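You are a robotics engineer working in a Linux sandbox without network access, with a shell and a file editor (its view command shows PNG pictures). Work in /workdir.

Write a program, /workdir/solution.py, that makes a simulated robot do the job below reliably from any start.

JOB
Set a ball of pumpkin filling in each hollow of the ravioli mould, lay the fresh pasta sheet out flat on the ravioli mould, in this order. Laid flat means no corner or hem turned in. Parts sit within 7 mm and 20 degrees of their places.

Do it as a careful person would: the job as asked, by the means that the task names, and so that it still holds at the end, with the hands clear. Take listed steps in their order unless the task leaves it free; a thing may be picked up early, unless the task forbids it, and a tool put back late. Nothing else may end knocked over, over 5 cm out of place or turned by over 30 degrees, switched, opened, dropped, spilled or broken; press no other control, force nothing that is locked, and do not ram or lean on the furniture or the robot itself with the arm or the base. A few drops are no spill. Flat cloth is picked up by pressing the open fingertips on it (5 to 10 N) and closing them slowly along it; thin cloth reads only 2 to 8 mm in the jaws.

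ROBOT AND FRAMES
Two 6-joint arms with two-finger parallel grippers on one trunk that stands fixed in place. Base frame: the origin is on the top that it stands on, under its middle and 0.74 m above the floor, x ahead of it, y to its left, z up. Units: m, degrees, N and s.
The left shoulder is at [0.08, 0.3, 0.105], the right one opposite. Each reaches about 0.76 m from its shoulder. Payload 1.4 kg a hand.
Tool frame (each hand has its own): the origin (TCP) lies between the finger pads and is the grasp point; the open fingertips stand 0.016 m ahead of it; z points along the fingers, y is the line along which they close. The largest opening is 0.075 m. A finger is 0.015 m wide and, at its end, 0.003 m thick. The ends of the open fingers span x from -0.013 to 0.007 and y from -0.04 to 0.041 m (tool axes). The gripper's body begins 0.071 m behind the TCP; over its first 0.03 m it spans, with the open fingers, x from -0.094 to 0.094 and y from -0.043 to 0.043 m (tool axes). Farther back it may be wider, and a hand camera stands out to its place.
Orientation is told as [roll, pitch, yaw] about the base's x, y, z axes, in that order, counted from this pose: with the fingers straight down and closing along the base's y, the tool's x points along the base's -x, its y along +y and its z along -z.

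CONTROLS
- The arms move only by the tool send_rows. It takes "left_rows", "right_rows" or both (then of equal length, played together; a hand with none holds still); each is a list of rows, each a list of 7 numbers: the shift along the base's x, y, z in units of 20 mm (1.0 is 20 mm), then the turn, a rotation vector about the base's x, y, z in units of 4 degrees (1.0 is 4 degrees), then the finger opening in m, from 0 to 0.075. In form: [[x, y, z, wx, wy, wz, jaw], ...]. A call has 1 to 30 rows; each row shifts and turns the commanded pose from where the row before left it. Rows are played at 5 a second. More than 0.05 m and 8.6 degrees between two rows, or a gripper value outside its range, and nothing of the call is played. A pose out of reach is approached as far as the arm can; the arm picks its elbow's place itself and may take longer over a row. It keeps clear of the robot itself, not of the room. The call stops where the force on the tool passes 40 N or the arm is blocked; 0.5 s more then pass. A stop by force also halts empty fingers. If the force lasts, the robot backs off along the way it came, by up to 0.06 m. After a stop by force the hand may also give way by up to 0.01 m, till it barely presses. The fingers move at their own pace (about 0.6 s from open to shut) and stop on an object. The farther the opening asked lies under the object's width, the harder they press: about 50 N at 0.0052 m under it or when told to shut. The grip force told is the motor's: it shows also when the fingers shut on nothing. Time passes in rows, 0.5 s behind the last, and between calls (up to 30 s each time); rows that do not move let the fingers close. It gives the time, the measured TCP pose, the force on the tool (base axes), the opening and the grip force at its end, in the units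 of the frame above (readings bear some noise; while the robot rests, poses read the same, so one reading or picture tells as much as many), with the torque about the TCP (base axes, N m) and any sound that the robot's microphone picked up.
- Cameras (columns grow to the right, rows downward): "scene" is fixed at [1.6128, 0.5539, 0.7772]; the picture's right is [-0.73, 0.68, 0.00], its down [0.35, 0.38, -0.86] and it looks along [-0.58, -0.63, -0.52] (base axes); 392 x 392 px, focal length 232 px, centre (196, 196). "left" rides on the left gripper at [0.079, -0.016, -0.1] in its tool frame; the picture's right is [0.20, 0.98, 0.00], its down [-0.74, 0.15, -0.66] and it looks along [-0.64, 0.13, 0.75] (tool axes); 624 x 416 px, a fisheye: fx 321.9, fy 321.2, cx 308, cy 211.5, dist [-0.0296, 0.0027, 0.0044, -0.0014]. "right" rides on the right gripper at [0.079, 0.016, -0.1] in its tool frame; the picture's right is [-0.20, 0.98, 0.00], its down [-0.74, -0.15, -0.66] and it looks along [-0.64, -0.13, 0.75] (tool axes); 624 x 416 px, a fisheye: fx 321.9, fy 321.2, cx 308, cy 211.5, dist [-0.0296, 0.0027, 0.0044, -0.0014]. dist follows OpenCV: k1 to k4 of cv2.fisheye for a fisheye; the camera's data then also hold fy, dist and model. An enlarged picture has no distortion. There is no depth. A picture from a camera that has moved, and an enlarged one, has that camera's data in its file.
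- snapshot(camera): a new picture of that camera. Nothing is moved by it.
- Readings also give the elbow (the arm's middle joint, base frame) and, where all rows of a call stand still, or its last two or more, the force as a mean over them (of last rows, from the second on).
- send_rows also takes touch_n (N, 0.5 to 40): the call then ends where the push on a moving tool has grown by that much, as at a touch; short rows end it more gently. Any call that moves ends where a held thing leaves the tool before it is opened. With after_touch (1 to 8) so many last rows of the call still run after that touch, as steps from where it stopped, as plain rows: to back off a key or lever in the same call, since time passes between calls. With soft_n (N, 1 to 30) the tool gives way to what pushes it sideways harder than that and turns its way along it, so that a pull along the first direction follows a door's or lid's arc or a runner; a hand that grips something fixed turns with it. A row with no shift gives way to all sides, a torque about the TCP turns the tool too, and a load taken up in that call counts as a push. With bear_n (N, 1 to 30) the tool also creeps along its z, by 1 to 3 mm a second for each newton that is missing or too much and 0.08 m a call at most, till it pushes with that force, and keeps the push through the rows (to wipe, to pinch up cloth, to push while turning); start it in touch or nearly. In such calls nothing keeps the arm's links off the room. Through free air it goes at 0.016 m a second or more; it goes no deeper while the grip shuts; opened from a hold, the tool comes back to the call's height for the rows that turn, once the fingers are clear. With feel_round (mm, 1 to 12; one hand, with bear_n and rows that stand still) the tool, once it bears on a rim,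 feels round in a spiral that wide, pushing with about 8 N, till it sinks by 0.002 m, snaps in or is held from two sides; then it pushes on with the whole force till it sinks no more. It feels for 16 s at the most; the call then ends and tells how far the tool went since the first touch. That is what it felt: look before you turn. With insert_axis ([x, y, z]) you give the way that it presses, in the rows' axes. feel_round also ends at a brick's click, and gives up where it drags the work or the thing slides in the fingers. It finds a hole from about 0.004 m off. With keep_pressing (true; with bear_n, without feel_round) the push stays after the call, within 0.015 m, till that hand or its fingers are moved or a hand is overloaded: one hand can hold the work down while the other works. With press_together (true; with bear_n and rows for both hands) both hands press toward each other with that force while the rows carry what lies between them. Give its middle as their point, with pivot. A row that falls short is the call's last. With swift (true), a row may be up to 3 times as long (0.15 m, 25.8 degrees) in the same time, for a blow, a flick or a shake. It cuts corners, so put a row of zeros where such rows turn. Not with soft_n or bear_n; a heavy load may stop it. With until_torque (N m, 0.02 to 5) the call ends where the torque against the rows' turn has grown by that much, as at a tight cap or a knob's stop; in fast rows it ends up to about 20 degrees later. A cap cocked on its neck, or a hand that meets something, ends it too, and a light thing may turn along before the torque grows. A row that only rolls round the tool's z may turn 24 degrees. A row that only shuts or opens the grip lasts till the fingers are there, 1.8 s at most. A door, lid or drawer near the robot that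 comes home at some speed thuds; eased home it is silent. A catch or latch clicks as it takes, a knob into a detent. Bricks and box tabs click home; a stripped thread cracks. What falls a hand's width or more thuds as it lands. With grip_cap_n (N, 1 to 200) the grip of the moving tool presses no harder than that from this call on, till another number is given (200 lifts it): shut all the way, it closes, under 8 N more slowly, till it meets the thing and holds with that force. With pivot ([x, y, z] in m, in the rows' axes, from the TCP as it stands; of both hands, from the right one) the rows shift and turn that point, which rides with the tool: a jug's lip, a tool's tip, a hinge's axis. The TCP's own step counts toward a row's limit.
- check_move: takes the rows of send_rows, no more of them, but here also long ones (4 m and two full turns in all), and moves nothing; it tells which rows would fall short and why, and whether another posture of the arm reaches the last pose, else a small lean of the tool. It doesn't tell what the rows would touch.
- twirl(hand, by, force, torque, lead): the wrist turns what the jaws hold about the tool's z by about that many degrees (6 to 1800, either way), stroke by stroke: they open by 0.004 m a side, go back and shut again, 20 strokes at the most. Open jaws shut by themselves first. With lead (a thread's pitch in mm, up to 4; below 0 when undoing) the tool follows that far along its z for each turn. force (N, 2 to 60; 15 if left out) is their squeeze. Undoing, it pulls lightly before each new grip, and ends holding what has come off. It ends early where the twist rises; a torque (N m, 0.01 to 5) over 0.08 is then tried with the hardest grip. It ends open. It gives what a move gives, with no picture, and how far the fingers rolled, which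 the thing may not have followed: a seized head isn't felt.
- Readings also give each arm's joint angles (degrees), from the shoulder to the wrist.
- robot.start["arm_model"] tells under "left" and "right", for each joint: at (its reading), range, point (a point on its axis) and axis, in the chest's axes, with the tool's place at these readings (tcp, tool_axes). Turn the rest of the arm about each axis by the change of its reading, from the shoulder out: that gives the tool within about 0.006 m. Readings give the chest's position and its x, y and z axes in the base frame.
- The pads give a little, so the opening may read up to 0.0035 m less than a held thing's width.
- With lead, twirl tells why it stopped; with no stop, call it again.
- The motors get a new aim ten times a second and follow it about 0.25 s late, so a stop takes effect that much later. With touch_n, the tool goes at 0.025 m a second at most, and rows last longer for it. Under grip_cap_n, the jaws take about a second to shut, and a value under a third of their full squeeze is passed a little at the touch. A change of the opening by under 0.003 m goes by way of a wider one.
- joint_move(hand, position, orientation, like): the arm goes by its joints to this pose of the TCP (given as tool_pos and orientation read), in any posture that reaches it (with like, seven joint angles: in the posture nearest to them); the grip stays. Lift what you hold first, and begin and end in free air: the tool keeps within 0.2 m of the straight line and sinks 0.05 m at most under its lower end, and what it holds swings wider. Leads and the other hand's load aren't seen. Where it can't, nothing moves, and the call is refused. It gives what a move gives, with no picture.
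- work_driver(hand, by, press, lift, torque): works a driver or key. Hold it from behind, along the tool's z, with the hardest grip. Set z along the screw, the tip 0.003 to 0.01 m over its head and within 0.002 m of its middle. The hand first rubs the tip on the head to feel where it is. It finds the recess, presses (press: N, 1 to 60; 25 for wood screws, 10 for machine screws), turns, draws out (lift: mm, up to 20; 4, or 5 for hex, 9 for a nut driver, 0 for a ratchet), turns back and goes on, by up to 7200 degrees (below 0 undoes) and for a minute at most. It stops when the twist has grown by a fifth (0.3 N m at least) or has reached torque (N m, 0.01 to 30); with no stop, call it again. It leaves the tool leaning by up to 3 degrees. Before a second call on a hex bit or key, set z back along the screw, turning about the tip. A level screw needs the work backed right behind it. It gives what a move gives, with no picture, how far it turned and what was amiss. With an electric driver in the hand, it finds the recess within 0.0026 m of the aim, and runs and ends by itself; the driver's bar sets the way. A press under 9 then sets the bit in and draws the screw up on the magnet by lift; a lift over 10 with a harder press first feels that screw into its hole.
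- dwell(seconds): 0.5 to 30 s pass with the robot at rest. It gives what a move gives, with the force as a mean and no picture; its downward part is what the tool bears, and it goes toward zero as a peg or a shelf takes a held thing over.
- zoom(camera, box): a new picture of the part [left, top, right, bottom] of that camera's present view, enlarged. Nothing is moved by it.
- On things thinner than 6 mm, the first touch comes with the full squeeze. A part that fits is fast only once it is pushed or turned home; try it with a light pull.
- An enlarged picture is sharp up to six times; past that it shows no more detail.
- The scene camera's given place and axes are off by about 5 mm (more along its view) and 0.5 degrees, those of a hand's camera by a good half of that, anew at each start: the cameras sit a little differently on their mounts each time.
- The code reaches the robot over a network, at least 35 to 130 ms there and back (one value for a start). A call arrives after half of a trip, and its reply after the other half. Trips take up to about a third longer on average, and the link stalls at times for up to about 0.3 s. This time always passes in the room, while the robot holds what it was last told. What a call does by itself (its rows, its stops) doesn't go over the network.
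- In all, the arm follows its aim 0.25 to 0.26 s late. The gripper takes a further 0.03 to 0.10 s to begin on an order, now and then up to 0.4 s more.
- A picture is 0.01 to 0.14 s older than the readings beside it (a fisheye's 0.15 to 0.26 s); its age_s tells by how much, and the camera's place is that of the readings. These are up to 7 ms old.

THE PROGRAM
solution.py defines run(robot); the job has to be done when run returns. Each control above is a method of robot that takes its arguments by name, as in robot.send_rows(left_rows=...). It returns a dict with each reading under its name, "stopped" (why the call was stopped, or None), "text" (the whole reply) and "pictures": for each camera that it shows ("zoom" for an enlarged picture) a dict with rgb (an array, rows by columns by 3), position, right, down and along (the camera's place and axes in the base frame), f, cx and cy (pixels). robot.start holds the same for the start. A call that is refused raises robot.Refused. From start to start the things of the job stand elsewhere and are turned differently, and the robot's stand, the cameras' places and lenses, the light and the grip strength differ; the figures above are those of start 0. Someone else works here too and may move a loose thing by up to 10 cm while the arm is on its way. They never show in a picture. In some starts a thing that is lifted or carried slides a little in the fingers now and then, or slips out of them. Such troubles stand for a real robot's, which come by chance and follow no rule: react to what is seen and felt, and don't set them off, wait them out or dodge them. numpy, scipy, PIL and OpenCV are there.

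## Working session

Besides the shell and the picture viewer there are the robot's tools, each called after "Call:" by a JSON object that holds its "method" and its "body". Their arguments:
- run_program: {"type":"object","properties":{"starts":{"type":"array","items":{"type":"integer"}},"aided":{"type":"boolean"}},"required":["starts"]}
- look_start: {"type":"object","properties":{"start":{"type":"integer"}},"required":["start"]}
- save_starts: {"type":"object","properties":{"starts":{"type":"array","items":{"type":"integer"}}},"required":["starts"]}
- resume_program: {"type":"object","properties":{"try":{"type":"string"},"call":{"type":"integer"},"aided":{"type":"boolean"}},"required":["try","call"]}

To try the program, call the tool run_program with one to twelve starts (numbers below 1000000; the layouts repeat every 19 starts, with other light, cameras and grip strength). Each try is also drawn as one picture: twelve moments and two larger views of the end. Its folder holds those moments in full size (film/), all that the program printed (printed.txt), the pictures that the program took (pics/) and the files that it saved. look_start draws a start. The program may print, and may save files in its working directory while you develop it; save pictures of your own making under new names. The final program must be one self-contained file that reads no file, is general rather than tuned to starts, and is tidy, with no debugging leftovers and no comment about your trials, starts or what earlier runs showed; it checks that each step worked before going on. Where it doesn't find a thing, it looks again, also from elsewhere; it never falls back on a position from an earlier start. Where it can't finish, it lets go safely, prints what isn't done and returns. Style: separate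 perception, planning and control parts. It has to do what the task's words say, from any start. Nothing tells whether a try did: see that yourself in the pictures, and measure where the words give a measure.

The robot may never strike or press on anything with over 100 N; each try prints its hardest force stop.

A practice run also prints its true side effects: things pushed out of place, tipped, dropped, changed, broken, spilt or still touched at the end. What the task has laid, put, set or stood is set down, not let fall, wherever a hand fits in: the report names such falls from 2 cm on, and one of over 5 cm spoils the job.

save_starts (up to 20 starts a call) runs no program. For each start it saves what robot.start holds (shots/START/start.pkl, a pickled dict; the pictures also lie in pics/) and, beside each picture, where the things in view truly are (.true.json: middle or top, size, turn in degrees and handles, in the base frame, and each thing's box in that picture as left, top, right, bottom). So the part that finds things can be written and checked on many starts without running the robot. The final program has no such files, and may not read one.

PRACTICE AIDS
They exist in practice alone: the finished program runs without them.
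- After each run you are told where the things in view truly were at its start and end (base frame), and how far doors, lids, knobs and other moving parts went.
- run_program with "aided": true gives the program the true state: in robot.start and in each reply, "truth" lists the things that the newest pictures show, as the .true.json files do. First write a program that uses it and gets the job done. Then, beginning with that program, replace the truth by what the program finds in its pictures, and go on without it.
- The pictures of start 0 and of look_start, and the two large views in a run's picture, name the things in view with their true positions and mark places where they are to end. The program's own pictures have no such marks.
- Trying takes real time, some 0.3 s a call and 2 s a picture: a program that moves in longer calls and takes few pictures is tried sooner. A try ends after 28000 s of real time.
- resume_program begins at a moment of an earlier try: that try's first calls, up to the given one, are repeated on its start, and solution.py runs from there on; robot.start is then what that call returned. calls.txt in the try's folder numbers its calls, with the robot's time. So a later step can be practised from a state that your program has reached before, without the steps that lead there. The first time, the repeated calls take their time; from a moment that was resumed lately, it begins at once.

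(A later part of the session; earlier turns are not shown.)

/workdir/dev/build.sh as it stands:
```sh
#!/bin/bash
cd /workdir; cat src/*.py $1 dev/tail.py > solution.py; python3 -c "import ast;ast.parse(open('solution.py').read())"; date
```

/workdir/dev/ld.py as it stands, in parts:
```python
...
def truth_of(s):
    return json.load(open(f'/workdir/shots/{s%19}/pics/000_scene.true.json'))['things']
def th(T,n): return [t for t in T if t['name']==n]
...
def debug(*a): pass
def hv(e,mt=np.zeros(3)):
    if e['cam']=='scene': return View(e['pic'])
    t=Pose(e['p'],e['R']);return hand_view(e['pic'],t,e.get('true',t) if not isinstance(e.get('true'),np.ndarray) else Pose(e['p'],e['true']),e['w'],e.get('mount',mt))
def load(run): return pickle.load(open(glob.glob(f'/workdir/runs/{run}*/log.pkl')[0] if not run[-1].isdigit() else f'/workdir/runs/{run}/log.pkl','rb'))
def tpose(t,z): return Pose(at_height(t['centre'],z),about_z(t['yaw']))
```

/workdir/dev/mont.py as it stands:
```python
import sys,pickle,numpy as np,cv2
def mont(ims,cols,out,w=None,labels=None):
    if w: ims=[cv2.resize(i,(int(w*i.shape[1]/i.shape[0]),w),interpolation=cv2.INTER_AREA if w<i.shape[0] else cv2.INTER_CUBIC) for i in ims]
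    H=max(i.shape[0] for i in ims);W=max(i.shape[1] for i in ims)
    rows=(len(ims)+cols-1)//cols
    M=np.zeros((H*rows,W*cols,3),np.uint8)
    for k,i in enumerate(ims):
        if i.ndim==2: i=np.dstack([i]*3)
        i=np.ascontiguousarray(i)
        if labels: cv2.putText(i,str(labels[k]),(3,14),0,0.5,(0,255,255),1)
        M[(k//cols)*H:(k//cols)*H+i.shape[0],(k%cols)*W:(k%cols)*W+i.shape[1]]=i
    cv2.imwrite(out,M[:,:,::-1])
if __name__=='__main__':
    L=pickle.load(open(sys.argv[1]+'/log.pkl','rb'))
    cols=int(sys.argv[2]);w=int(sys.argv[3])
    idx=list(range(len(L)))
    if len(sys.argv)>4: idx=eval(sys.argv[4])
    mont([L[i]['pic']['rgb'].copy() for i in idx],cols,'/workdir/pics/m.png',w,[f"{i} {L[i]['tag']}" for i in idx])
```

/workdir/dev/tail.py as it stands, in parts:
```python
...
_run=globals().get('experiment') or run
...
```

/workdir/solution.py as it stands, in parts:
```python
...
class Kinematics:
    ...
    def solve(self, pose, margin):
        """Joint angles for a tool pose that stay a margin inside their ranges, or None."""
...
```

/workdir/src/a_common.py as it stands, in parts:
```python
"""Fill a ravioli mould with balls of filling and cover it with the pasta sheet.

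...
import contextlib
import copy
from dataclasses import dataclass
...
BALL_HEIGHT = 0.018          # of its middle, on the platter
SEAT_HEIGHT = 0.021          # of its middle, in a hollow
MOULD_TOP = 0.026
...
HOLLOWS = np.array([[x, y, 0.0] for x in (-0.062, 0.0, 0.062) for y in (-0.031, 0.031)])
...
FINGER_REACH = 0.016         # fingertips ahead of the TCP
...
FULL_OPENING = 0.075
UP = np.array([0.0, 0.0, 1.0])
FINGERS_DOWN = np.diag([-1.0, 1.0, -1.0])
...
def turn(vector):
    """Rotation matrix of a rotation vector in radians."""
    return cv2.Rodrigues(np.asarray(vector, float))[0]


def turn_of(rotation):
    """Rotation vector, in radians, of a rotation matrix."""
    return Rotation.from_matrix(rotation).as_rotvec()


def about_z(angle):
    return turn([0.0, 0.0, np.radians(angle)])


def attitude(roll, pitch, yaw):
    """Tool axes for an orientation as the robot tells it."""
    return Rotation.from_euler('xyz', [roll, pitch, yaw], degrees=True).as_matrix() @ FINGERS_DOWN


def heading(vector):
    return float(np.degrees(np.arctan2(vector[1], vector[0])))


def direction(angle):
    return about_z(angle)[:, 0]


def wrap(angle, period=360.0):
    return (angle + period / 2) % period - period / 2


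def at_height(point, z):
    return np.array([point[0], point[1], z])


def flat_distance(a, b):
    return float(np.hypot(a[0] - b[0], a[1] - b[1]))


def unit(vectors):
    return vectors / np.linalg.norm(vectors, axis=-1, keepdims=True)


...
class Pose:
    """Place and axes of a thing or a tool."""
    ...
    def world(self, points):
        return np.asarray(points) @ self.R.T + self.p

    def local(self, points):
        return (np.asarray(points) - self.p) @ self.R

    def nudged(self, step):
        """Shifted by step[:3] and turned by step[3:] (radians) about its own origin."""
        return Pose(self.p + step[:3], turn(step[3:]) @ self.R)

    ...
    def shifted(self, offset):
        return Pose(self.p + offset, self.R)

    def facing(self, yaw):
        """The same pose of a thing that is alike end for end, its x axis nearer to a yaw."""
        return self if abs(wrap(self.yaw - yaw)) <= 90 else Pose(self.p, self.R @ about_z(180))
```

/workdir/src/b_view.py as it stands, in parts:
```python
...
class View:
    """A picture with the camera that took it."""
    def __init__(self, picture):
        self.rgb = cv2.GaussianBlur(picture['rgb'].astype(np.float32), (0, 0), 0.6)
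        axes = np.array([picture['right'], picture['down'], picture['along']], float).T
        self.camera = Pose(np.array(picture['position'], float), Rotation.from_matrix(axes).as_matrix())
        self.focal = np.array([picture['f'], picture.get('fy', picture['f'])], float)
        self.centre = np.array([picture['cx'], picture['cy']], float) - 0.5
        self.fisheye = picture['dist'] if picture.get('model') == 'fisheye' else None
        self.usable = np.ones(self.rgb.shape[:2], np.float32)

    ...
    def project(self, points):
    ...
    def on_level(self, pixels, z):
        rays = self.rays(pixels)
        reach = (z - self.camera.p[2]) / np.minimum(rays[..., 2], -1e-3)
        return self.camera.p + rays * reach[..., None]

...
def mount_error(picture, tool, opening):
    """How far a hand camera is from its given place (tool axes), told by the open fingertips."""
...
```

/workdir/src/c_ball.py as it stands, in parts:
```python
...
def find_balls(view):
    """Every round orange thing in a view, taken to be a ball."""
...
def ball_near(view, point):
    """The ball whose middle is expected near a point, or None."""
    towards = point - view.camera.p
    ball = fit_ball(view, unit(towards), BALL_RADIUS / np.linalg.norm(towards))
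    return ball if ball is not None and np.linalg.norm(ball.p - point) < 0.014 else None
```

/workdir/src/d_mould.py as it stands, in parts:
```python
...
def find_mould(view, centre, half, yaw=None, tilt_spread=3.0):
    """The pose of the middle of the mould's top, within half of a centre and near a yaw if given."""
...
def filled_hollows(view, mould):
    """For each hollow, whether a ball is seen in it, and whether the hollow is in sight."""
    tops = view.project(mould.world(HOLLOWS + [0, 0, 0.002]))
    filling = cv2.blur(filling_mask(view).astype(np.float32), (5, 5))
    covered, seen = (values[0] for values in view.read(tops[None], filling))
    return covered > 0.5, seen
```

```bash
cd /workdir; cat > src/m_plan.py <<'E'

# =============================================================== PLANNING

class Kinematics:
    """What one arm can reach, from the robot's own model of it and the error learnt about that."""

    def __init__(self, model, chest):
        joints = [i for i, axis in enumerate(model['axis']) if np.linalg.norm(axis) > 0.5]
        self.zero = np.radians(model['at'])[joints]
        self.limits = np.radians(model['range'])[joints]
        self.points = np.array(model['point'])[joints] + chest
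        self.axes = unit(np.array(model['axis'])[joints])
        self.tool = Pose(np.array(model['tcp']) + chest,
                         Rotation.from_matrix(np.array(model['tool_axes']).T).as_matrix())
        self.base = at_height(self.points[0], 0.0)
        self.error = np.zeros((2, 3))      # shift and turn from read to true, in axes that swing with the arm

    def azimuth(self, point):
        return heading(point - self.base)

    def radius(self, point):
        return flat_distance(point, self.base)

    def swing(self, point):
        return about_z(self.azimuth(point))

    def true(self, read):
        return read.nudged((self.error @ self.swing(read.p).T).ravel())

    def read(self, true):
        return true.nudged(-(self.error @ self.swing(true.p).T).ravel())

    def forward(self, angles):
        """The tool's pose, and each joint's place and axis."""
        link, points, axes = Pose(np.zeros(3), np.eye(3)), [], []
        for point, axis, angle in zip(self.points, self.axes, angles - self.zero):
            points.append(link.world(point))
            axes.append(link.R @ axis)
            rotation = turn(axis * angle)
            link = Pose(link.world(point - rotation @ point), link.R @ rotation)
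        return Pose(link.world(self.tool.p), link.R @ self.tool.R), np.array(points), np.array(axes)

    def reaches(self, pose, margin=4):
        """Whether joint angles that stay a margin inside their ranges give a tool pose."""
        pose = self.read(pose)
        low, high = self.limits[:, 0] + np.radians(margin), self.limits[:, 1] - np.radians(margin)
        angles = np.radians([self.azimuth(pose.p - 0.15 * pose.R[:, 2]) * self.axes[0, 2], 15, 100, 50, 90, 0])
        jaws = self.forward(angles)[0].R.T @ pose.R[:, 1]
        angles[5] = np.arctan2(-jaws[0], jaws[1]) * np.sign(self.axes[5] @ self.tool.R[:, 2])
        for _ in range(20):
            angles = np.clip(angles, low, high)
            tool, points, axes = self.forward(angles)
            error = np.r_[pose.p - tool.p, 0.15 * turn_of(pose.R @ tool.R.T)]
            if np.linalg.norm(error) < 3e-4:
                return True
            jacobian = np.vstack([np.cross(axes, tool.p - points).T, 0.15 * axes.T])
            step = np.linalg.solve(jacobian.T @ jacobian + 1e-5 * np.eye(6), jacobian.T @ error)
            angles = angles + step * min(1, 0.4 / np.abs(step).max())
        return False

    def leaned(self, pose, margin=3):
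        """The pose, leaned outwards about the fingertips as far as it takes to reach it; or None."""
        axis = -direction(self.azimuth(pose.p) + 90)
        for lean in range(0, 66, 3):
            candidate = tips_at(tips_of(pose), turn(axis * np.radians(lean)) @ pose.R)
            if self.reaches(candidate, margin):
                return candidate
        return None

    def line(self, start, goal, step):
        """Poses on the straight way from start to goal, leaned where they must be."""
        return [self.leaned(pose, 2) or pose for pose in straight(start, goal, step)[:-1]] + [goal]

    def arc(self, start, goal, step):
        """Poses from start to goal that swing round the shoulder."""
        def polar(pose):
            azimuth = self.azimuth(pose.p)
            relative = about_z(-azimuth) @ pose.R @ FINGERS_DOWN
            return np.r_[azimuth, self.radius(pose.p), pose.p[2],
                         Rotation.from_matrix(relative).as_euler('xyz', degrees=True)]

        def pose_of(x):
            return Pose(self.base + x[1] * direction(x[0]) + x[2] * UP, attitude(x[3], x[4], x[5] + x[0]))

        first, last = polar(start), polar(goal)
        rough = [pose_of(x) for x in np.linspace(first, last, 9)]
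        count = 8 * max(steps_between(a, b, step) for a, b in zip(rough, rough[1:]))
        between = [pose_of(x) for x in np.linspace(first, last, int(count) + 2)[1:-1]]
        return [self.leaned(pose, 2) or pose for pose in between] + [goal]

    def routes(self, start, goal, clearance, step):
        """Ways from start to goal that keep the TCP above a clearance, the shortest first."""
        def raised(pose, height, radius=0.0):
            point = at_height(pose.p, max(pose.p[2], height))
            point += direction(self.azimuth(point)) * max(0.0, radius - self.radius(point))
            return self.leaned(Pose(point, pose.R), 2) or Pose(point, pose.R)

        if flat_distance(start.p, goal.p) < 0.012 and steps_between(start, goal, 1.0) < 3:
            yield self.line(start, goal, 0.02)
        for height, radius in ((clearance, 0.0), (clearance, 0.24), (0.13, 0.0), (0.17, 0.3)):
            stops = [raised(start, height), raised(start, height, radius),
                     raised(goal, height, radius), raised(goal, height)]
            path = self.line(start, stops[0], 0.02)
            for a, b in zip(stops, stops[1:]):
                path += self.arc(a, b, step)
            yield path + self.line(stops[-1], goal, 0.02)


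def tips_of(pose):
    return pose.world([0.0, 0.0, FINGER_REACH])


def tips_at(point, axes):
    return Pose(point - FINGER_REACH * axes[:, 2], axes)


def steps_between(start, goal, step, turn_step=7.0):
    return max(np.linalg.norm(goal.p - start.p) / step,
               np.degrees(np.linalg.norm(turn_of(goal.R @ start.R.T))) / turn_step)


def straight(start, goal, step, turn_step=7.0):
    """Evenly spaced poses on the straight way from start to goal."""
    count = max(1, int(np.ceil(steps_between(start, goal, step, turn_step))))
    change = np.r_[goal.p - start.p, turn_of(goal.R @ start.R.T)]
    return [start.nudged(change * i / count) for i in range(1, count + 1)]


def parking_pose(kinematics):
    azimuth = 70 * np.sign(kinematics.base[1])
    return Pose(kinematics.base + 0.27 * direction(azimuth) + 0.14 * UP, attitude(0, 0, azimuth))


def view_poses(kinematics, point, height, back):
    """Poses from which the hand's camera looks down on a point, the best first."""
    inward = -np.sign(kinematics.azimuth(point))
    least = np.interp(kinematics.radius(point), [0.11, 0.2], [75, 0])
    for aside, nearest, farthest in ((least, 0.14, 0.5), (least + 40, 0.16, 0.45), (-45, 0.2, 0.4), (0, 0.25, 0.35)):
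        yaw = kinematics.azimuth(point) + inward * min(aside, 95)
        place = at_height(point - back * direction(yaw), height)
        radius = kinematics.radius(place)
        place += direction(kinematics.azimuth(place)) * (np.clip(radius, nearest, farthest) - radius)
        pose = kinematics.leaned(Pose(place, attitude(0, 0, yaw)))
        if pose is not None:
            yield pose


def pitches(preferred=0):
    """The hand's pitches, from the preferred one outwards; below zero the fingers point away from the camera."""
    return sorted(range(-48, 33, 4), key=lambda pitch: abs(pitch - preferred + 1))


def stances(kinematics, point, pitch):
    """Attitudes of one pitch, fingertips level, in which the arm can work at a point; the handiest first."""
    azimuth = kinematics.azimuth(point)
    stations = [at_height(point + 0.012 * direction(azimuth), z) for z in (0.085, 0.028)]
    for aside in (0, 30, -30, 60, -60, 90, -90):
        axes = attitude(0, pitch, azimuth - aside * np.sign(azimuth))
        if all(kinematics.reaches(Pose(station, axes)) for station in stations):
            yield axes
        elif aside == 0 and kinematics.radius(point) > 0.3:
            return
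E
cat > src/p_arm.py <<'E'

# ================================================================ CONTROL

class Unfinished(Exception):
    """The job cannot go on."""


class Interrupted(Exception):
    """A move was stopped, fell short or had no clear way."""


class Arm:
    """One arm: its readings, its moves and its camera."""

    def __init__(self, robot, side):
        self.robot, self.side = robot, side
        self.kinematics = Kinematics(robot.start['arm_model'][side], np.array(robot.start['chest position']))
        self._note(robot.start)
        self._sent = self._read
        self.jaw = min(self.opening, FULL_OPENING)
        self.mount_errors, self.pose_errors = [], []
        self._picture = None

    def _note(self, reply):
        self._read = Pose(np.array(reply[self.side + '_tool_pos']), attitude(*reply[self.side + '_orientation']))
        self.opening = reply[self.side + '_gripper_width']
        self.force = np.array(reply[self.side + '_contact_force'])

    @property
    def tool(self):
        return self.kinematics.true(self._read)

    @property
    def aim(self):
        return self.kinematics.true(self._sent)

    def _rows(self, poses):
        path = [self._sent] + [self.kinematics.read(pose) for pose in poses]
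        return [[*map(float, (b.p - a.p) / 0.02), *map(float, np.degrees(turn_of(b.R @ a.R.T)) / 4), float(self.jaw)]
                for a, b in zip(path, path[1:])]

    def _send(self, rows, **options):
        for first in range(0, len(rows), 30):
            reply = self.robot.send_rows(**{self.side + '_rows': rows[first:first + 30]}, **options)
            self._note(reply)
            if reply['stopped'] or 'out of reach' in reply['text']:
                self._sent = self._read
                raise Interrupted(reply['stopped'] or 'out of reach')

    def can(self, poses):
        """Whether the arm gets through poses without meeting the robot."""
        some = poses[::-1][::1 + len(poses) // 30][::-1]
        try:
            return 'every row is in reach' in self.robot.check_move(**{self.side + '_rows': self._rows(some)})['text']
        except self.robot.Refused:
            return False

    def play(self, poses, rest=1):
        """Go through poses, a row for each unless it is too long, and rest at the last."""
        poses = [pose for a, b in zip([self.aim] + poses, poses) for pose in straight(a, b, 0.046, 8.2)]
        self._send(self._rows(poses + poses[-1:] * rest))
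        self._sent = self.kinematics.read(poses[-1])

    def line(self, goal, step=0.02, rest=1):
        self.play(self.kinematics.line(self.aim, goal, step), rest)

    def shift(self, offset, step=0.02, rest=1):
        self.play(straight(self.aim, self.aim.shifted(offset), step), rest)

    def settle(self, point, step=0.01, tolerance=0.0008):
        """Bring the TCP to a point in free air, making up for what the soft joints leave."""
        self.shift(point - self.aim.p, step)
        for _ in range(3):
            left = point - self.tool.p
            if not tolerance < np.linalg.norm(left) < 0.008:
                break
            self.shift(left, step)

    def press_down(self, free, most, give=0.005):
        """Sink by free, then in small steps until the joints give way by so much; whether they did within most."""
        start, slack = self.aim.p[2], self.tool.p[2] - self.aim.p[2]
        self.shift(-free * UP, 0.005)
        while self.tool.p[2] - self.aim.p[2] - min(slack, 0.0) < give:
            if start - self.aim.p[2] > most:
                return False
            self.shift(-0.003 * UP)
        return True

    def rise(self, height, step=0.02):
        if self.aim.p[2] < height - 0.003:
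            goal = Pose(at_height(self.aim.p, height), self.aim.R)
            self.line(self.kinematics.leaned(goal, 2) or goal, step, rest=0)

    def way_to(self, goal, clearance=0.085, step=0.035):
        """A clear way to a pose, or None."""
        if not self.kinematics.reaches(goal, 1):
            return None
        return next(filter(self.can, self.kinematics.routes(self.aim, goal, clearance, step)), None)

    def travel(self, goal, clearance=0.085, step=0.035):
        way = self.way_to(goal, clearance, step)
        if way is None:
            raise Interrupted('no clear way')
        self.play(way)

    def set_jaws(self, *openings, **options):
        """Stand still and take the fingers through openings, a row for each."""
        self.jaw = openings[-1]
        self._send([[0.0] * 6 + [float(opening)] for opening in openings + openings[-1:] * 2], **options)

    def look(self):
        self._picture = self.robot.snapshot(camera=self.side)['pictures'][self.side]
        if self.opening > 0.045 and len(self.mount_errors) < 9:
            error = mount_error(self._picture, self._read, self.opening)
            if error is not None:
                self.mount_errors += [error] * (3 if self.opening > 0.07 else 1)
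        return self.last_view()

    def last_view(self):
        mount = np.median(self.mount_errors, 0) if self.mount_errors else np.zeros(3)
        return hand_view(self._picture, self._read, self.tool, self.opening, mount)

    def calibrate(self, mould):
        """Learn the hand's true tilt and height from the level mould just seen; gives the mould as it truly lies."""
        before = self.tool
        levelling = np.cross(mould.R[:, 2], UP)
        sunk = MOULD_TOP - (before.p + turn(levelling) @ (mould.p - before.p))[2]
        self.pose_errors.append(self.kinematics.error + [sunk * UP, levelling @ self.kinematics.swing(before.p)])
        self.kinematics.error = np.median(self.pose_errors, 0)
        return Pose(self.tool.world(before.local(mould.p)), self.tool.R @ before.R.T @ mould.R)
E
cat > src/q_search.py <<'E'


class Workplace:
    """The robot, and where it last saw the mould."""

    SCENE_SPOTS = ((0.42, 0.18), (0.2, -0.12), (0.2, 0.45), (0.5, -0.35), (0.55, 0.55), (0.15, -0.55))
    VIEW_HEIGHT = 0.14

    def __init__(self, robot):
        self.robot = robot
        self.arms = [Arm(robot, side) for side in ('left', 'right')]
        self.scene = View(robot.start['pictures']['scene'])
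        self.active = None
        self.mould = None

    def use(self, arm):
        """Hand the work to an arm; the other one goes out of its way."""
        if arm is not self.active:
            for other in self.arms:
                if other is not arm:
                    other.travel(parking_pose(other.kinematics), 0.12)
        self.active = arm
        return arm

    def arms_for(self, *points):
        """Both arms: first the one at work while it reaches the points with ease, else the nearer one."""
        def strain(arm):
            return max(arm.kinematics.radius(point) for point in points) - 0.12 * (arm is self.active)
        return sorted(self.arms, key=strain)

    def scene_view(self, point, half):
        """An enlarged picture of the scene camera round a point, or None if that is out of its sight."""
        size = np.array(self.scene.rgb.shape[1::-1])
        pixel = self.scene.project(at_height(point, MOULD_TOP))
        depth = self.scene.camera.local(at_height(point, MOULD_TOP))[2]
        if depth < 0.1:
            return None
        radius = np.clip(half * self.scene.focal[0] / depth, 25, size.min() / 2)
        if np.any(np.abs(pixel - size / 2) > size / 2 + radius / 2):
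            return None
        pixel = np.clip(pixel, radius, size - radius)
        box = [int(value) for value in np.r_[pixel - radius, pixel + radius]]
        return View(self.robot.zoom(camera='scene', box=box)['pictures']['zoom'])

    def hand_view(self, arm, point, height=VIEW_HEIGHT, back=0.04):
        """Take a hand's camera over a point; gives its view, or None if it cannot get there."""
        self.use(arm)
        ways = (arm.way_to(pose, min(height, 0.1)) for pose in view_poses(arm.kinematics, point, height, back))
        way = next(filter(None, ways), None)
        if way is None:
            return None
        arm.play(way)
        return arm.look()

    def views(self, hints, arms):
        """Views of the table for a thing that is not in sight, the likeliest and quickest first."""
        spots = [np.array([x, y, 0.0]) for x, y in self.SCENE_SPOTS]
        for point in hints:
            yield self.hand_view(min(arms, key=self.arms_for(point).index), point, back=0.07)
        for point in hints + spots:
            yield self.scene_view(point, 0.3)
        for arm in arms:
            inward = -np.sign(arm.kinematics.base[1])
            for radius, azimuth in ((0.38, 0), (0.38, 35), (0.38, 70), (0.2, 25), (0.25, -55)):
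                yield self.hand_view(arm, arm.kinematics.base + radius * direction(inward * azimuth))
            for point in spots[:3]:
                yield self.scene_view(point, 0.3)

    def search(self, finder, hints=(), arms=None):
        """What a finder first makes out in a view of the table, or None."""
        found = (finder(view) for view in self.views(list(hints), arms or self.arms) if view is not None)
        return next((thing for thing in found if thing is not None), None)

    def search_mould(self, arms=None):
        def anywhere(view):
            return find_mould(view, np.array([0.35, 0.0, 0.0]), 0.6, tilt_spread=3.0 if view.fisheye else 0.7)

        mould = self.search(anywhere, [] if self.mould is None else [self.mould.p], arms)
        if mould is None:
            raise Unfinished('the mould was not found')
        self.mould = mould if self.mould is None else mould.facing(self.mould.yaw)

    def survey_mould(self, arm, height=VIEW_HEIGHT):
        """Look at the whole mould with a hand's camera, following it if it was moved; gives that view."""
        for _ in range(4):
            view = self.hand_view(arm, self.mould.p, height)
            found = None if view is None else find_mould(view, self.mould.p, 0.15)
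            if found is None:
                self.search_mould([arm])
                continue
            moved = flat_distance(found.p, self.mould.p)
            self.mould = found.facing(self.mould.yaw)
            if moved < 0.04:
                self.mould = arm.calibrate(self.mould)
                debug('survey', arm.side, self.mould.p * 1000, round(self.mould.yaw, 1), arm.kinematics.error[0] * 1000, np.degrees(arm.kinematics.error[1]))
                return arm.last_view()
        raise Unfinished('the mould could not be seen from close by')

    def track_mould(self, view):
        """The mould in a close view, if it is still where it was."""
        mould = find_mould(view, self.mould.p, 0.025, self.mould.yaw)
        self.mould = mould or self.mould
        return mould

    def back_off(self):
        """Take the working hand up and away from whatever has stopped it."""
        with contextlib.suppress(Interrupted):
            if self.active is not None:
                self.active.rise(max(0.07, min(0.14, self.active.aim.p[2] + 0.02)), 0.01)

    def withdraw(self):
        """Set down what a hand still holds, and take the hands clear."""
        for arm in self.arms:
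            if arm.jaw < 0.001 and arm.opening > 0.0015:
                with contextlib.suppress(Interrupted):
                    arm.press_down(0.005, arm.tool.p[2], 0.003)
                arm.set_jaws(arm.opening + 0.015)
            with contextlib.suppress(Interrupted):
                arm.rise(0.14)
                arm.travel(parking_pose(arm.kinematics), 0.14)
E
cat > src/r_fill.py <<'E'


class Filling:
    """The first step: a ball into each hollow."""

    GRIP = np.array([-0.001, 0.0, 0.012])      # where a ball's middle is held, in tool axes
    OPENING = 0.05
    HOVER = 0.07

    def __init__(self, place):
        self.place = place
        self.filled = np.zeros(len(HOLLOWS), bool)
        self.loose = []
        self.hints = []
        self.pitch = None          # of the hand while it carries a ball, which so stays upright

    def run(self):
        self.place.search_mould()
        for _ in range(50):
            try:
                if self.pitch is not None:
                    self.deliver(self.place.active)
                elif not self.filled.all():
                    self.fetch()
                elif self.inspect(self.place.active):
                    return
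            except Interrupted as reason:
                debug('interrupted', reason)
                self.place.back_off()
        raise Unfinished(f'{np.sum(~self.filled)} of the hollows have no ball')

    def inspect(self, arm):
        """Look at the whole mould and note which hollows hold a ball; whether all do."""
        if self.pitch is None:
            arm.jaw = FULL_OPENING
        view = self.place.survey_mould(arm, Workplace.VIEW_HEIGHT if self.pitch is None else self.HOVER)
        covered, seen = filled_hollows(view, self.place.mould)
        if self.pitch is None:
            self.filled = np.where(seen, covered, self.filled)
        debug('inspect', covered.astype(int), seen.astype(int))
        return self.filled.all()

    def next_hollow(self, arm):
        hollows = self.place.mould.world(HOLLOWS)
        index = min(np.nonzero(~self.filled)[0], key=lambda i: arm.kinematics.radius(hollows[i]))
        return index, hollows[index]

    def loose_in(self, view):
        """The balls in a view that lie on the table, the platter or the mould, but in no hollow."""
        def is_loose(ball):
            point = ball.on_level(BALL_HEIGHT)
            fits = np.linalg.norm(ball.p - point) < 0.03 + 0.18 * np.linalg.norm(point - view.camera.p)
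            seated = min(flat_distance(ball.on_level(SEAT_HEIGHT), hollow)
                         for hollow in self.place.mould.world(HOLLOWS)) < (0.02 if view.fisheye else 0.045)
            return ball.sight[2] < -0.2 and fits and not seated and -0.1 < point[0] < 0.8 and abs(point[1]) < 0.85

        return list(filter(is_loose, find_balls(view)))

    @staticmethod
    def stance(arm, point, pitch):
        """An attitude of a pitch in which the arm gets to a point clear of the robot, or None."""
        inward = -0.008 * direction(arm.kinematics.azimuth(point))
        return next((axes for axes in stances(arm.kinematics, point, pitch)
                     if arm.way_to(Pose(at_height(point + inward, 0.024), axes))), None)

    def fetch(self):
        """Take a loose ball, with an arm and at a pitch that serve for setting it down too."""
        if not self.loose:
            balls = self.place.search(lambda view: self.loose_in(view) or None, self.hints)
            if balls is None:
                if self.inspect(self.place.arms_for(self.place.mould.p)[0]):
                    return
                raise Unfinished(f'no ball was found for {np.sum(~self.filled)} of the hollows')
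            self.loose = [ball.on_level(BALL_HEIGHT) for ball in balls]
        arms = self.place.arms_for(np.mean(self.loose, 0), self.place.mould.p)
        self.loose.sort(key=arms[0].kinematics.radius)
        guess = self.loose.pop(0)
        self.hints = [guess]
        for arm in arms:
            self.place.use(arm)
            if not arm.pose_errors and self.inspect(arm):
                return
            hollow = self.next_hollow(arm)[1]
            for pitch in pitches():
                axes = self.stance(arm, guess, pitch) if any(True for _ in stances(arm.kinematics, hollow, pitch)) else None
                if axes is not None and self.stance(arm, hollow, pitch) is not None:
                    self.pitch = pitch if self.take(arm, guess, axes) else None
                    debug('take', arm.side, guess * 1000, 'pitch', pitch, self.pitch is not None, round(arm.opening * 1000, 1))
                    return

    def take(self, arm, guess, axes):
        """Close in on the ball at a guess and grip it; whether that worked."""
        arm.jaw = self.OPENING
        arm.travel(Pose(at_height(guess, self.HOVER + 0.005), axes), self.HOVER + 0.005)
        low = False
        for _ in range(5):
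            seen = sorted((ball.p for ball in self.loose_in(arm.look()) if ball.whole > 0.4),
                          key=lambda point: flat_distance(point, guess))
            there = bool(seen) and flat_distance(seen[0], guess) < (0.015 if low else 0.04)
            if not low or not there:
                unseen = [old for old in self.loose if all(flat_distance(old, new) > 0.04 for new in seen)]
                self.loose = seen[there:] + unseen
            if not there:
                break
            guess = seen[0]
            grasp = Pose(guess - axes @ self.GRIP, axes)
            if low and flat_distance(grasp.p, arm.tool.p) < 0.007:
                arm.settle(grasp.p)
                arm.set_jaws(0.0, grip_cap_n=7)
                if self.holds(arm):
                    return True
                arm.set_jaws(self.OPENING)
                break
            low = flat_distance(grasp.p, arm.tool.p) < 0.025
            if low:
                over = Pose(at_height(grasp.p, max(arm.aim.p[2] - 0.02, grasp.p[2] + 0.014)), axes)
                arm.play(straight(arm.aim, over, 0.02) + straight(over, grasp.shifted(0.012 * UP), 0.012))
            else:
                arm.travel(Pose(at_height(grasp.p, self.HOVER + 0.005), axes), self.HOVER + 0.005)
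        return False

    @staticmethod
    def holds(arm):
        return 0.018 < arm.opening < 0.036

    def deliver(self, arm):
        """Carry the held ball over an empty hollow and set it in."""
        index, hollow = self.next_hollow(arm)
        axes = next((axes for pitch in pitches(self.pitch)
                     for axes in [self.stance(arm, hollow, pitch)] if axes is not None), None)
        if axes is None:
            raise Unfinished('a hollow is out of reach')
        start = arm.tool.p
        arm.travel(Pose(at_height(hollow - axes @ self.GRIP, self.HOVER - 0.003), axes), self.HOVER, 0.03)
        for attempt in range(8):
            if not self.holds(arm):
                debug('lost ball')
                self.pitch, self.loose, self.hints = None, [], [arm.tool.p, (arm.tool.p + start) / 2, start]
                self.inspect(arm)
                return
            view = arm.look()
            mould = self.place.track_mould(view)
            if mould is None:
                debug('mould lost')
                self.inspect(arm)
                return
            error = self.way_to_seat(arm, view, mould, index)
            sideways = np.hypot(*error[:2])
            debug('put', index, 'err', error * 1000)
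            if error[2] > -0.003 and sideways < (0.0013 if attempt < 4 else 0.003):
                arm.set_jaws(arm.opening + 0.009)
                self.pitch, self.filled[index] = None, True
                arm.rise(self.HOVER)
                return
            if sideways > 0.004 and error[2] < -0.008:
                arm.shift(at_height(error, 0), rest=0)
                arm.settle(arm.aim.p + (error[2] + 0.005) * UP)
            else:
                arm.settle(arm.tool.p + error)

    def way_to_seat(self, arm, view, mould, index):
        """The shift that centres the held ball in a hollow, with the fingertips just over the mould."""
        expected = arm.tool.world(self.GRIP)
        ball = ball_near(view, expected)
        error = HOLLOWS[index] - mould.local(expected if ball is None else ball.p)
        tips = arm.tool.world([[x, y, FINGER_REACH] for x in (-0.005, 0.005) for y in (-0.017, 0.017)])
        error[2] = 0.0015 - mould.local(tips)[:, 2].min()
        debug('   held', None if ball is None else arm.tool.local(ball.p) * 1000)
        return about_z(mould.yaw) @ error
E
cat > src/z_run.py <<'E'


def run(robot):
    place = Workplace(robot)
    try:
        Filling(place).run()
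    except (Unfinished, Interrupted) as reason:
        print('Not done:', reason)
    place.withdraw()
E
sed -i 's/^import copy$/import contextlib\nimport copy/' src/a_common.py
cat > dev/t1.py <<'E'
exec(open('/workdir/dev/ld.py').read())
for run in ('008_start1','008_start8','008_start14','008_start6'):
    L=load(run);T=truth_of(int(run.split('start')[1]));m=tpose(th(T,'ravioli mould')[0],MOULD_TOP)
    for i in (7,8):
        v=hv(L[i]);t=time.time();f=find_mould(v,m.p,0.15)
        print(run,i,None if f is None else ((f.p-m.p)*1000,round(wrap(f.yaw-m.yaw,180),1),np.degrees(f.R[:2,2])),round(time.time()-t,1))
for run in ('009_start1','009_start13'):
    L=load(run);T=truth_of(int(run.split('start')[1]));m=tpose(th(T,'ravioli mould')[0],MOULD_TOP)
    out=[]
    for i,e in enumerate(L):
        if e['cam']=='scene' or flat_distance(e['p'],m.p)>0.1: continue
        v=hv(e);f=find_mould(v,m.p,0.025,m.yaw)
        out.append(f"{i}:"+('None' if f is None else str(((f.p-m.p)*1000).round().astype(int).tolist()).replace(' ','')+''.join(str(int(c)) for c in filled_hollows(v,f)[0])))
    print(run,*out)
E
python3 dev/t1.py
```

```text
008_start1 7 (array([ 1.7, -6.8,  2.9]), 0.0, array([-2.1,  0.7])) 0.4
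008_start1 8 (array([-2. , -7. ,  0.8]), -0.1, array([-2.2,  1. ])) 0.4
008_start8 7 (array([ -0.2, -14.3,   4.7]), -1.7, array([-2.5,  1.5])) 0.5
008_start8 8 (array([ -3.5, -12.1,   1.9]), -1.4, array([-2.7,  1. ])) 0.4
008_start14 7 (array([-6.9, -2.5,  7.7]), 2.6, array([-0.2,  1. ])) 0.4
008_start14 8 (array([-9.9, -3.5,  6.1]), 2.6, array([-0.6,  1. ])) 0.8
008_start6 7 (array([-1.6,  7.3, -2.1]), -2.0, array([ 1.7, -2. ])) 0.7
008_start6 8 (array([ 1.1,  5.8, -0.4]), -2.0, array([ 1.7, -1.9])) 0.7
009_start1 2:[2,-10,3]000000 6:[4,2,1]100000 7:[3,2,1]100000 8:[3,2,0]100000 12:[2,-5,2]101000 13:[1,-5,3]101000 14:[1,-5,2]101000 17:[-5,-10,0]101010 18:[-6,-10,1]101010 19:[-7,-11,1]101010 22:[2,-2,-2]111000 23:[1,-1,-3]110000 24:[1,-1,-3]110000 27:[-1,-6,-1]111110 28:[-2,-5,-1]111110 29:[-3,-5,-1]111110 32:[-4,-9,-2]010111 33:[-6,-9,-2]010111 34:[-6,-9,-1]010111 35:[3,-8,3]111111 39:[-1,-7,0]111111 41:[4,0,3]101111 42:[1,-8,4]011110 43:[3,-2,0]111101 46:[4,0,3]101111 47:[0,-9,4]011110 48:[3,-3,0]111101 49:[-2,-8,0]111110 50:[-6,-10,-2]010111 52:[0,-8,4]101110 53:[3,-2,-1]111101
009_start13 2:[-3,3,-4]000000 5:[-1,2,-3]010000 6:[0,3,-3]110000 9:[-1,1,-2]010100 10:[-1,1,-3]010100 15:[-1,0,-2]010101 16:[0,1,-2]010101 17:[1,2,-2]010101 20:[0,2,-1]010101 21:[1,2,-2]110101 61:[0,1,-1]100101 62:[0,1,-1]101101 63:[1,1,-1]101101
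```

```bash
cd /workdir; dev/build.sh
```

```text
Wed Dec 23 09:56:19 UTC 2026
```

Call:
{"method": "run_program", "body": {"starts": [4,9,12,14], "aided": true}}

```text
start 4: the program crashed; ended at 12 s after 12 calls; force stops 0; side effects: none; picture: runs/014_start4/film.png
truly, at the start (base frame, m): ravioli mould middle [0.391, 0.091, 0.013], turned 53.0 degrees; pumpkin filling ball middle [0.254, -0.114, 0.018], turned -119.0 degrees; fresh pasta sheet middle [0.597, 0.287, 0.025], its own corners [[0.572, 0.177, 0.009], [0.704, 0.313, 0.001], [0.617, 0.396, 0.029], [0.487, 0.266, 0.029]], 99% lying open; ravioli mould top [0.391, 0.091, 0.026], turned 53.0 degrees; pasta board middle [0.569, 0.286, 0.014], turned 49.0 degrees; white platter middle [0.18, -0.133, 0.006], turned 43.0 degrees
truly, at the end (base frame, m): ravioli mould middle [0.391, 0.091, 0.013], turned 53.0 degrees; pumpkin filling ball middle [0.156, -0.208, 0.018], turned 49.0 degrees; pumpkin filling ball middle [0.204, -0.157, 0.018], turned 1.0 degrees; pumpkin filling ball middle [0.254, -0.114, 0.018], turned -119.0 degrees; pumpkin filling ball middle [0.108, -0.15, 0.018], turned -52.0 degrees; pumpkin filling ball middle [0.152, -0.105, 0.018], turned -174.0 degrees; pumpkin filling ball middle [0.202, -0.062, 0.018], turned 41.0 degrees; fresh pasta sheet middle [0.597, 0.287, 0.025], its own corners [[0.572, 0.177, 0.009], [0.704, 0.313, 0.001], [0.617, 0.396, 0.029], [0.487, 0.266, 0.029]], 99% lying open; ravioli mould top [0.391, 0.091, 0.026], turned 53.0 degrees; white platter middle [0.18, -0.133, 0.006], turned 43.0 degrees
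[7 8s] survey left [390.2  93.   26. ] 56.0 [ 0.  0. -3.] [0.1 0.6 0. ]
[7 8s] inspect [0 0 0 0 0 0] [1 1 1 1 1 1]
Traceback (most recent call last):
  File "solution.py", line 1269, in run
    try: _run(p)
         ~~~~^^^
  File "solution.py", line 1236, in run
    Filling(place).run()
    ~~~~~~~~~~~~~~~~~~^^
  File "solution.py", line 1085, in run
    self.fetch()
    ~~~~~~~~~~^^
  File "solution.py", line 1148, in fetch
    self.pitch = pitch if self.take(arm, guess, axes) else None
                          ~~~~~~~~~^^^^^^^^^^^^^^^^^^
  File "solution.py", line 1158, in take
    seen = sorted((ball.p for ball in self.loose_in(arm.look()) if ball.whole > 0.4),
                                      ~~~~~~~~~~~~~^^^^^^^^^^^^
  File "solution.py", line 1118, in loose_in
    return list(filter(is_loose, find_balls(view)))
  File "solution.py", line 1115, in is_loose
    for hollow in self.place.mould.world(HOLLOWS)) < (0.02 if view.fisheye else 0.045)
                                                              ^^^^^^^^^^^^
ValueError: The truth value of an array with more than one element is ambiguous. Use a.any() or a.all()

start 9: the program crashed; ended at 14 s after 20 calls; force stops 0; side effects: none; picture: runs/014_start9/film.png
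truly, at the start (base frame, m): ravioli mould middle [0.213, 0.207, 0.013], turned -80.0 degrees; pumpkin filling ball middle [0.09, 0.589, 0.018], turned -87.0 degrees; pumpkin filling ball middle [0.092, 0.518, 0.018], turned -134.0 degrees; pumpkin filling ball middle [0.085, 0.453, 0.018], turned 105.0 degrees; pumpkin filling ball middle [0.165, 0.581, 0.018], turned 172.0 degrees; pumpkin filling ball middle [0.165, 0.518, 0.018], turned 51.0 degrees; pumpkin filling ball middle [0.159, 0.452, 0.018], turned -95.0 degrees; fresh pasta sheet middle [0.131, -0.075, 0.023], its own corners [[0.07, 0.02, 0.001], [0.072, -0.17, 0.003], [0.193, -0.166, 0.029], [0.193, 0.018, 0.029]], 99% lying open; ravioli mould top [0.213, 0.207, 0.026], turned -80.0 degrees; pasta board middle [0.162, -0.072, 0.014], turned -94.0 degrees; white platter middle [0.126, 0.518, 0.006], turned -92.0 degrees
truly, at the end (base frame, m): ravioli mould middle [0.213, 0.207, 0.013], turned -80.0 degrees; pumpkin filling ball middle [0.09, 0.589, 0.018], turned -87.0 degrees; pumpkin filling ball middle [0.092, 0.518, 0.018], turned -134.0 degrees; pumpkin filling ball middle [0.115, 0.457, 0.018], turned 109.0 degrees; pumpkin filling ball middle [0.165, 0.581, 0.018], turned 172.0 degrees; pumpkin filling ball middle [0.165, 0.518, 0.018], turned 51.0 degrees; pumpkin filling ball middle [0.159, 0.452, 0.018], turned -95.0 degrees; fresh pasta sheet middle [0.131, -0.075, 0.023], its own corners [[0.07, 0.02, 0.001], [0.072, -0.17, 0.003], [0.193, -0.166, 0.029], [0.193, 0.018, 0.029]], 99% lying open; ravioli mould top [0.213, 0.207, 0.026], turned -80.0 degrees; white platter middle [0.126, 0.518, 0.006], turned -92.0 degrees
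[7 9s] survey left [215.6 210.3  26. ] 99.6 [ 0.   0.  -1.6] [ 0.5 -2.3  0. ]
[7 9s] inspect [0 0 0 0 0 0] [1 1 1 1 1 1]
Traceback (most recent call last):
  File "solution.py", line 1269, in run
    try: _run(p)
         ~~~~^^^
  File "solution.py", line 1236, in run
    Filling(place).run()
    ~~~~~~~~~~~~~~~~~~^^
  File "solution.py", line 1085, in run
    self.fetch()
    ~~~~~~~~~~^^
  File "solution.py", line 1148, in fetch
    self.pitch = pitch if self.take(arm, guess, axes) else None
                          ~~~~~~~~~^^^^^^^^^^^^^^^^^^
  File "solution.py", line 1158, in take
    seen = sorted((ball.p for ball in self.loose_in(arm.look()) if ball.whole > 0.4),
                                      ~~~~~~~~~~~~~^^^^^^^^^^^^
  File "solution.py", line 1118, in loose_in
    return list(filter(is_loose, find_balls(view)))
  File "solution.py", line 1115, in is_loose
    for hollow in self.place.mould.world(HOLLOWS)) < (0.02 if view.fisheye else 0.045)
                                                              ^^^^^^^^^^^^
ValueError: The truth value of an array with more than one element is ambiguous. Use a.any() or a.all()

start 12: the program crashed; ended at 13 s after 12 calls; force stops 0; side effects: none; picture: runs/014_start12/film.png
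truly, at the start (base frame, m): ravioli mould middle [0.38, 0.093, 0.013], turned 32.0 degrees; pumpkin filling ball middle [0.25, -0.099, 0.018], turned -114.0 degrees; fresh pasta sheet middle [0.597, 0.287, 0.016], its own corners [[0.576, 0.177, 0.001], [0.71, 0.312, 0.007], [0.617, 0.393, 0.029], [0.487, 0.266, 0.022]], 96% lying open; ravioli mould top [0.38, 0.093, 0.026], turned 32.0 degrees; pasta board middle [0.578, 0.351, 0.014], turned 18.0 degrees; white platter middle [0.177, -0.124, 0.006], turned 49.0 degrees
truly, at the end (base frame, m): ravioli mould middle [0.38, 0.093, 0.013], turned 32.0 degrees; pumpkin filling ball middle [0.16, -0.202, 0.018], turned 54.0 degrees; pumpkin filling ball middle [0.203, -0.146, 0.018], turned 7.0 degrees; pumpkin filling ball middle [0.25, -0.099, 0.018], turned -114.0 degrees; pumpkin filling ball middle [0.107, -0.149, 0.018], turned -47.0 degrees; pumpkin filling ball middle [0.147, -0.1, 0.018], turned -168.0 degrees; pumpkin filling ball middle [0.193, -0.052, 0.018], turned 46.0 degrees; fresh pasta sheet middle [0.597, 0.287, 0.016], its own corners [[0.576, 0.177, 0.001], [0.71, 0.312, 0.007], [0.617, 0.393, 0.029], [0.487, 0.266, 0.022]], 96% lying open; ravioli mould top [0.38, 0.093, 0.026], turned 32.0 degrees; white platter middle [0.177, -0.124, 0.006], turned 49.0 degrees
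[7 8s] survey left [378.6  92.3  26. ] 36.3 [0.  0.  0.4] [ 1.6 -0.5  0. ]
[7 8s] inspect [0 0 0 0 0 0] [1 1 1 1 1 1]
Traceback (most recent call last):
  File "solution.py", line 1269, in run
    try: _run(p)
         ~~~~^^^
  File "solution.py", line 1236, in run
    Filling(place).run()
    ~~~~~~~~~~~~~~~~~~^^
  File "solution.py", line 1085, in run
    self.fetch()
    ~~~~~~~~~~^^
  File "solution.py", line 1148, in fetch
    self.pitch = pitch if self.take(arm, guess, axes) else None
                          ~~~~~~~~~^^^^^^^^^^^^^^^^^^
  File "solution.py", line 1158, in take
    seen = sorted((ball.p for ball in self.loose_in(arm.look()) if ball.whole > 0.4),
                                      ~~~~~~~~~~~~~^^^^^^^^^^^^
  File "solution.py", line 1118, in loose_in
    return list(filter(is_loose, find_balls(view)))
  File "solution.py", line 1115, in is_loose
    for hollow in self.place.mould.world(HOLLOWS)) < (0.02 if view.fisheye else 0.045)
                                                              ^^^^^^^^^^^^
ValueError: The truth value of an array with more than one element is ambiguous. Use a.any() or a.all()

start 14: the program crashed; ended at 18 s after 24 calls; force stops 0; side effects: none; picture: runs/014_start14/film.png
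truly, at the start (base frame, m): ravioli mould middle [0.192, 0.179, 0.013], turned -86.0 degrees; pumpkin filling ball middle [0.091, 0.585, 0.018], turned -84.0 degrees; pumpkin filling ball middle [0.096, 0.514, 0.018], turned -132.0 degrees; pumpkin filling ball middle [0.092, 0.448, 0.018], turned 108.0 degrees; pumpkin filling ball middle [0.167, 0.58, 0.018], turned 174.0 degrees; pumpkin filling ball middle [0.169, 0.517, 0.018], turned 53.0 degrees; pumpkin filling ball middle [0.166, 0.45, 0.018], turned -93.0 degrees; fresh pasta sheet middle [0.131, -0.075, 0.018], its own corners [[0.069, 0.02, 0.001], [0.071, -0.17, 0.001], [0.192, -0.166, 0.029], [0.191, 0.014, 0.015]], 97% lying open; ravioli mould top [0.192, 0.179, 0.026], turned -86.0 degrees; pasta board middle [0.187, -0.12, 0.014], turned -88.0 degrees; white platter middle [0.13, 0.515, 0.006], turned -90.0 degrees
truly, at the end (base frame, m): ravioli mould middle [0.192, 0.179, 0.013], turned -86.0 degrees; pumpkin filling ball middle [0.091, 0.585, 0.018], turned -84.0 degrees; pumpkin filling ball middle [0.096, 0.514, 0.018], turned -132.0 degrees; pumpkin filling ball middle [0.092, 0.448, 0.018], turned 108.0 degrees; pumpkin filling ball middle [0.167, 0.58, 0.018], turned 174.0 degrees; pumpkin filling ball middle [0.169, 0.517, 0.018], turned 53.0 degrees; pumpkin filling ball middle [0.166, 0.45, 0.018], turned -93.0 degrees; fresh pasta sheet middle [0.131, -0.075, 0.018], its own corners [[0.069, 0.02, 0.001], [0.071, -0.17, 0.001], [0.192, -0.166, 0.029], [0.191, 0.014, 0.015]], 97% lying open; ravioli mould top [0.192, 0.179, 0.026], turned -86.0 degrees; white platter middle [0.13, 0.515, 0.006], turned -90.0 degrees
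[7 9s] survey left [191.3 176.6  26. ] 96.4 [0.  0.  0.1] [0.6 0.8 0. ]
[7 9s] inspect [0 0 0 0 0 0] [1 1 1 1 1 1]
Traceback (most recent call last):
  File "solution.py", line 1269, in run
    try: _run(p)
         ~~~~^^^
  File "solution.py", line 1236, in run
    Filling(place).run()
    ~~~~~~~~~~~~~~~~~~^^
  File "solution.py", line 1085, in run
    self.fetch()
    ~~~~~~~~~~^^
  File "solution.py", line 1148, in fetch
    self.pitch = pitch if self.take(arm, guess, axes) else None
                          ~~~~~~~~~^^^^^^^^^^^^^^^^^^
  File "solution.py", line 1158, in take
    seen = sorted((ball.p for ball in self.loose_in(arm.look()) if ball.whole > 0.4),
                                      ~~~~~~~~~~~~~^^^^^^^^^^^^
  File "solution.py", line 1118, in loose_in
    return list(filter(is_loose, find_balls(view)))
  File "solution.py", line 1115, in is_loose
    for hollow in self.place.mould.world(HOLLOWS)) < (0.02 if view.fisheye else 0.045)
                                                              ^^^^^^^^^^^^
ValueError: The truth value of an array with more than one element is ambiguous. Use a.any() or a.all()
```

```bash
cd /workdir; sed -i "s/self.fisheye = picture\['dist'\] if/self.fisheye = tuple(picture['dist']) if/" src/b_view.py
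python3 - <<'E'
s=open('dev/tail.py').read()
s=s.replace("    try: _run(p)\n","    try: _run(p)\n    except Exception as e:\n        print('CRASH',repr(e),[(f.name,f.lineno) for f in _tb.extract_tb(e.__traceback__)][-5:]);raise SystemExit(1)\n")
open('dev/tail.py','w').write(s)
E
dev/build.sh
```

```text
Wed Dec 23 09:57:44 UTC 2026
```

Call:
{"method": "run_program", "body": {"starts": [4], "aided": true}}

```text
start 4: the program ran to its end; ended at 156 s after 151 calls; force stops 0; side effects: none; picture: runs/015_start4/film.png
truly, at the start (base frame, m): ravioli mould middle [0.391, 0.091, 0.013], turned 53.0 degrees; pumpkin filling ball middle [0.254, -0.114, 0.018], turned -119.0 degrees; fresh pasta sheet middle [0.597, 0.287, 0.025], its own corners [[0.572, 0.177, 0.009], [0.704, 0.313, 0.001], [0.617, 0.396, 0.029], [0.487, 0.266, 0.029]], 99% lying open; ravioli mould top [0.391, 0.091, 0.026], turned 53.0 degrees; pasta board middle [0.569, 0.286, 0.014], turned 49.0 degrees; white platter middle [0.18, -0.133, 0.006], turned 43.0 degrees
truly, at the end (base frame, m): ravioli mould middle [0.391, 0.091, 0.013], turned 53.0 degrees; pumpkin filling ball middle [0.457, 0.121, 0.021], turned 104.0 degrees; pumpkin filling ball middle [0.381, 0.021, 0.021], turned 33.0 degrees; pumpkin filling ball middle [0.407, 0.157, 0.021], turned -76.0 degrees; pumpkin filling ball middle [0.419, 0.071, 0.021], turned -2.0 degrees; pumpkin filling ball middle [0.332, 0.058, 0.023], turned -138.0 degrees; pumpkin filling ball middle [0.369, 0.108, 0.021], turned 79.0 degrees; fresh pasta sheet middle [0.597, 0.287, 0.025], its own corners [[0.572, 0.177, 0.009], [0.704, 0.313, 0.001], [0.617, 0.396, 0.029], [0.487, 0.266, 0.029]], 99% lying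 open; ravioli mould top [0.391, 0.091, 0.026], turned 53.0 degrees; white platter middle [0.18, -0.133, 0.006], turned 43.0 degrees
[7 8s] survey left [390.1  92.8  26. ] 56.0 [ 0.   0.  -3.2] [0.1 0.6 0. ]
[7 8s] inspect [0 0 0 0 0 0] [1 1 1 1 1 1]
[19 21s] take left [184.4 -74.2  18. ] pitch 0 True 28.0
[23 25s]    held [-1.1  1.5 10.7]
[23 25s] put 3 err [ -1.3  -3.8 -22.7]
[28 29s]    held [-1.1  1.1 10.5]
[28 29s] put 3 err [-1.  -0.2  0.4]
[41 43s] take left [ 150.2 -106.8   24.1] pitch -4 True 29.1
[45 47s]    held [ 0.4 -0.4 10.4]
[45 47s] put 1 err [  0.5  -3.5 -27.1]
[50 51s]    held [ 1.  -0.3 10.1]
[50 51s] put 1 err [-0.4  0.3 -0.7]
[62 63s] take left [ 247.3 -112.9   20.8] pitch -8 True 29.3
[66 67s]    held [ 0.2  0.1 10.6]
[66 67s] put 5 err [  8.   -2.1 -25.5]
[72 72s]    held [ 0.3 -0.6 10.8]
[72 72s] put 5 err [-1.3  0.5 -5.1]
[77 76s]    held [ 0.5 -0.4 10.6]
[77 76s] put 5 err [-0.1  0.3 -0.3]
[88 89s] take left [ 117.5 -148.3   33.5] pitch -8 True 28.1
[92 94s]    held [ 0.5 -0.6 11.6]
[92 94s] put 2 err [ -2.1  -2.2 -24.5]
[97 98s]    held [ 0.6 -0.5 10.9]
[97 98s] put 2 err [ 0.3 -0.8  0.3]
[108 110s] take left [ 196.  -156.1   22.4] pitch -12 True 28.3
[112 114s]    held [ 0.2 -0.5 11.3]
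[112 114s] put 0 err [ -1.5   1.6 -23.8]
[117 118s]    held [ 0.9 -0.5 10.8]
[117 118s] put 0 err [ 0.7 -0.6  0.4]
[131 134s] take left [ 154.5 -212.7   24.1] pitch -24 True 28.8
[135 139s]    held [ 0.3 -0.4 13.3]
[135 139s] put 4 err [  9.6  -1.8 -24.3]
[139 142s]    held [ 0.5 -0.1 12.9]
[139 142s] put 4 err [-1.4  0.1 -5.5]
[142 144s]    held [ 0.8 -0.2 12.9]
[142 144s] put 4 err [-0.  -0.5  0.4]
[147 149s] survey left [391.8  89.2  24.2] 56.0 [ 0.   0.  -1.4] [0.2 0.6 0. ]
[147 149s] inspect [1 1 1 1 1 1] [0 1 1 1 1 1]
```

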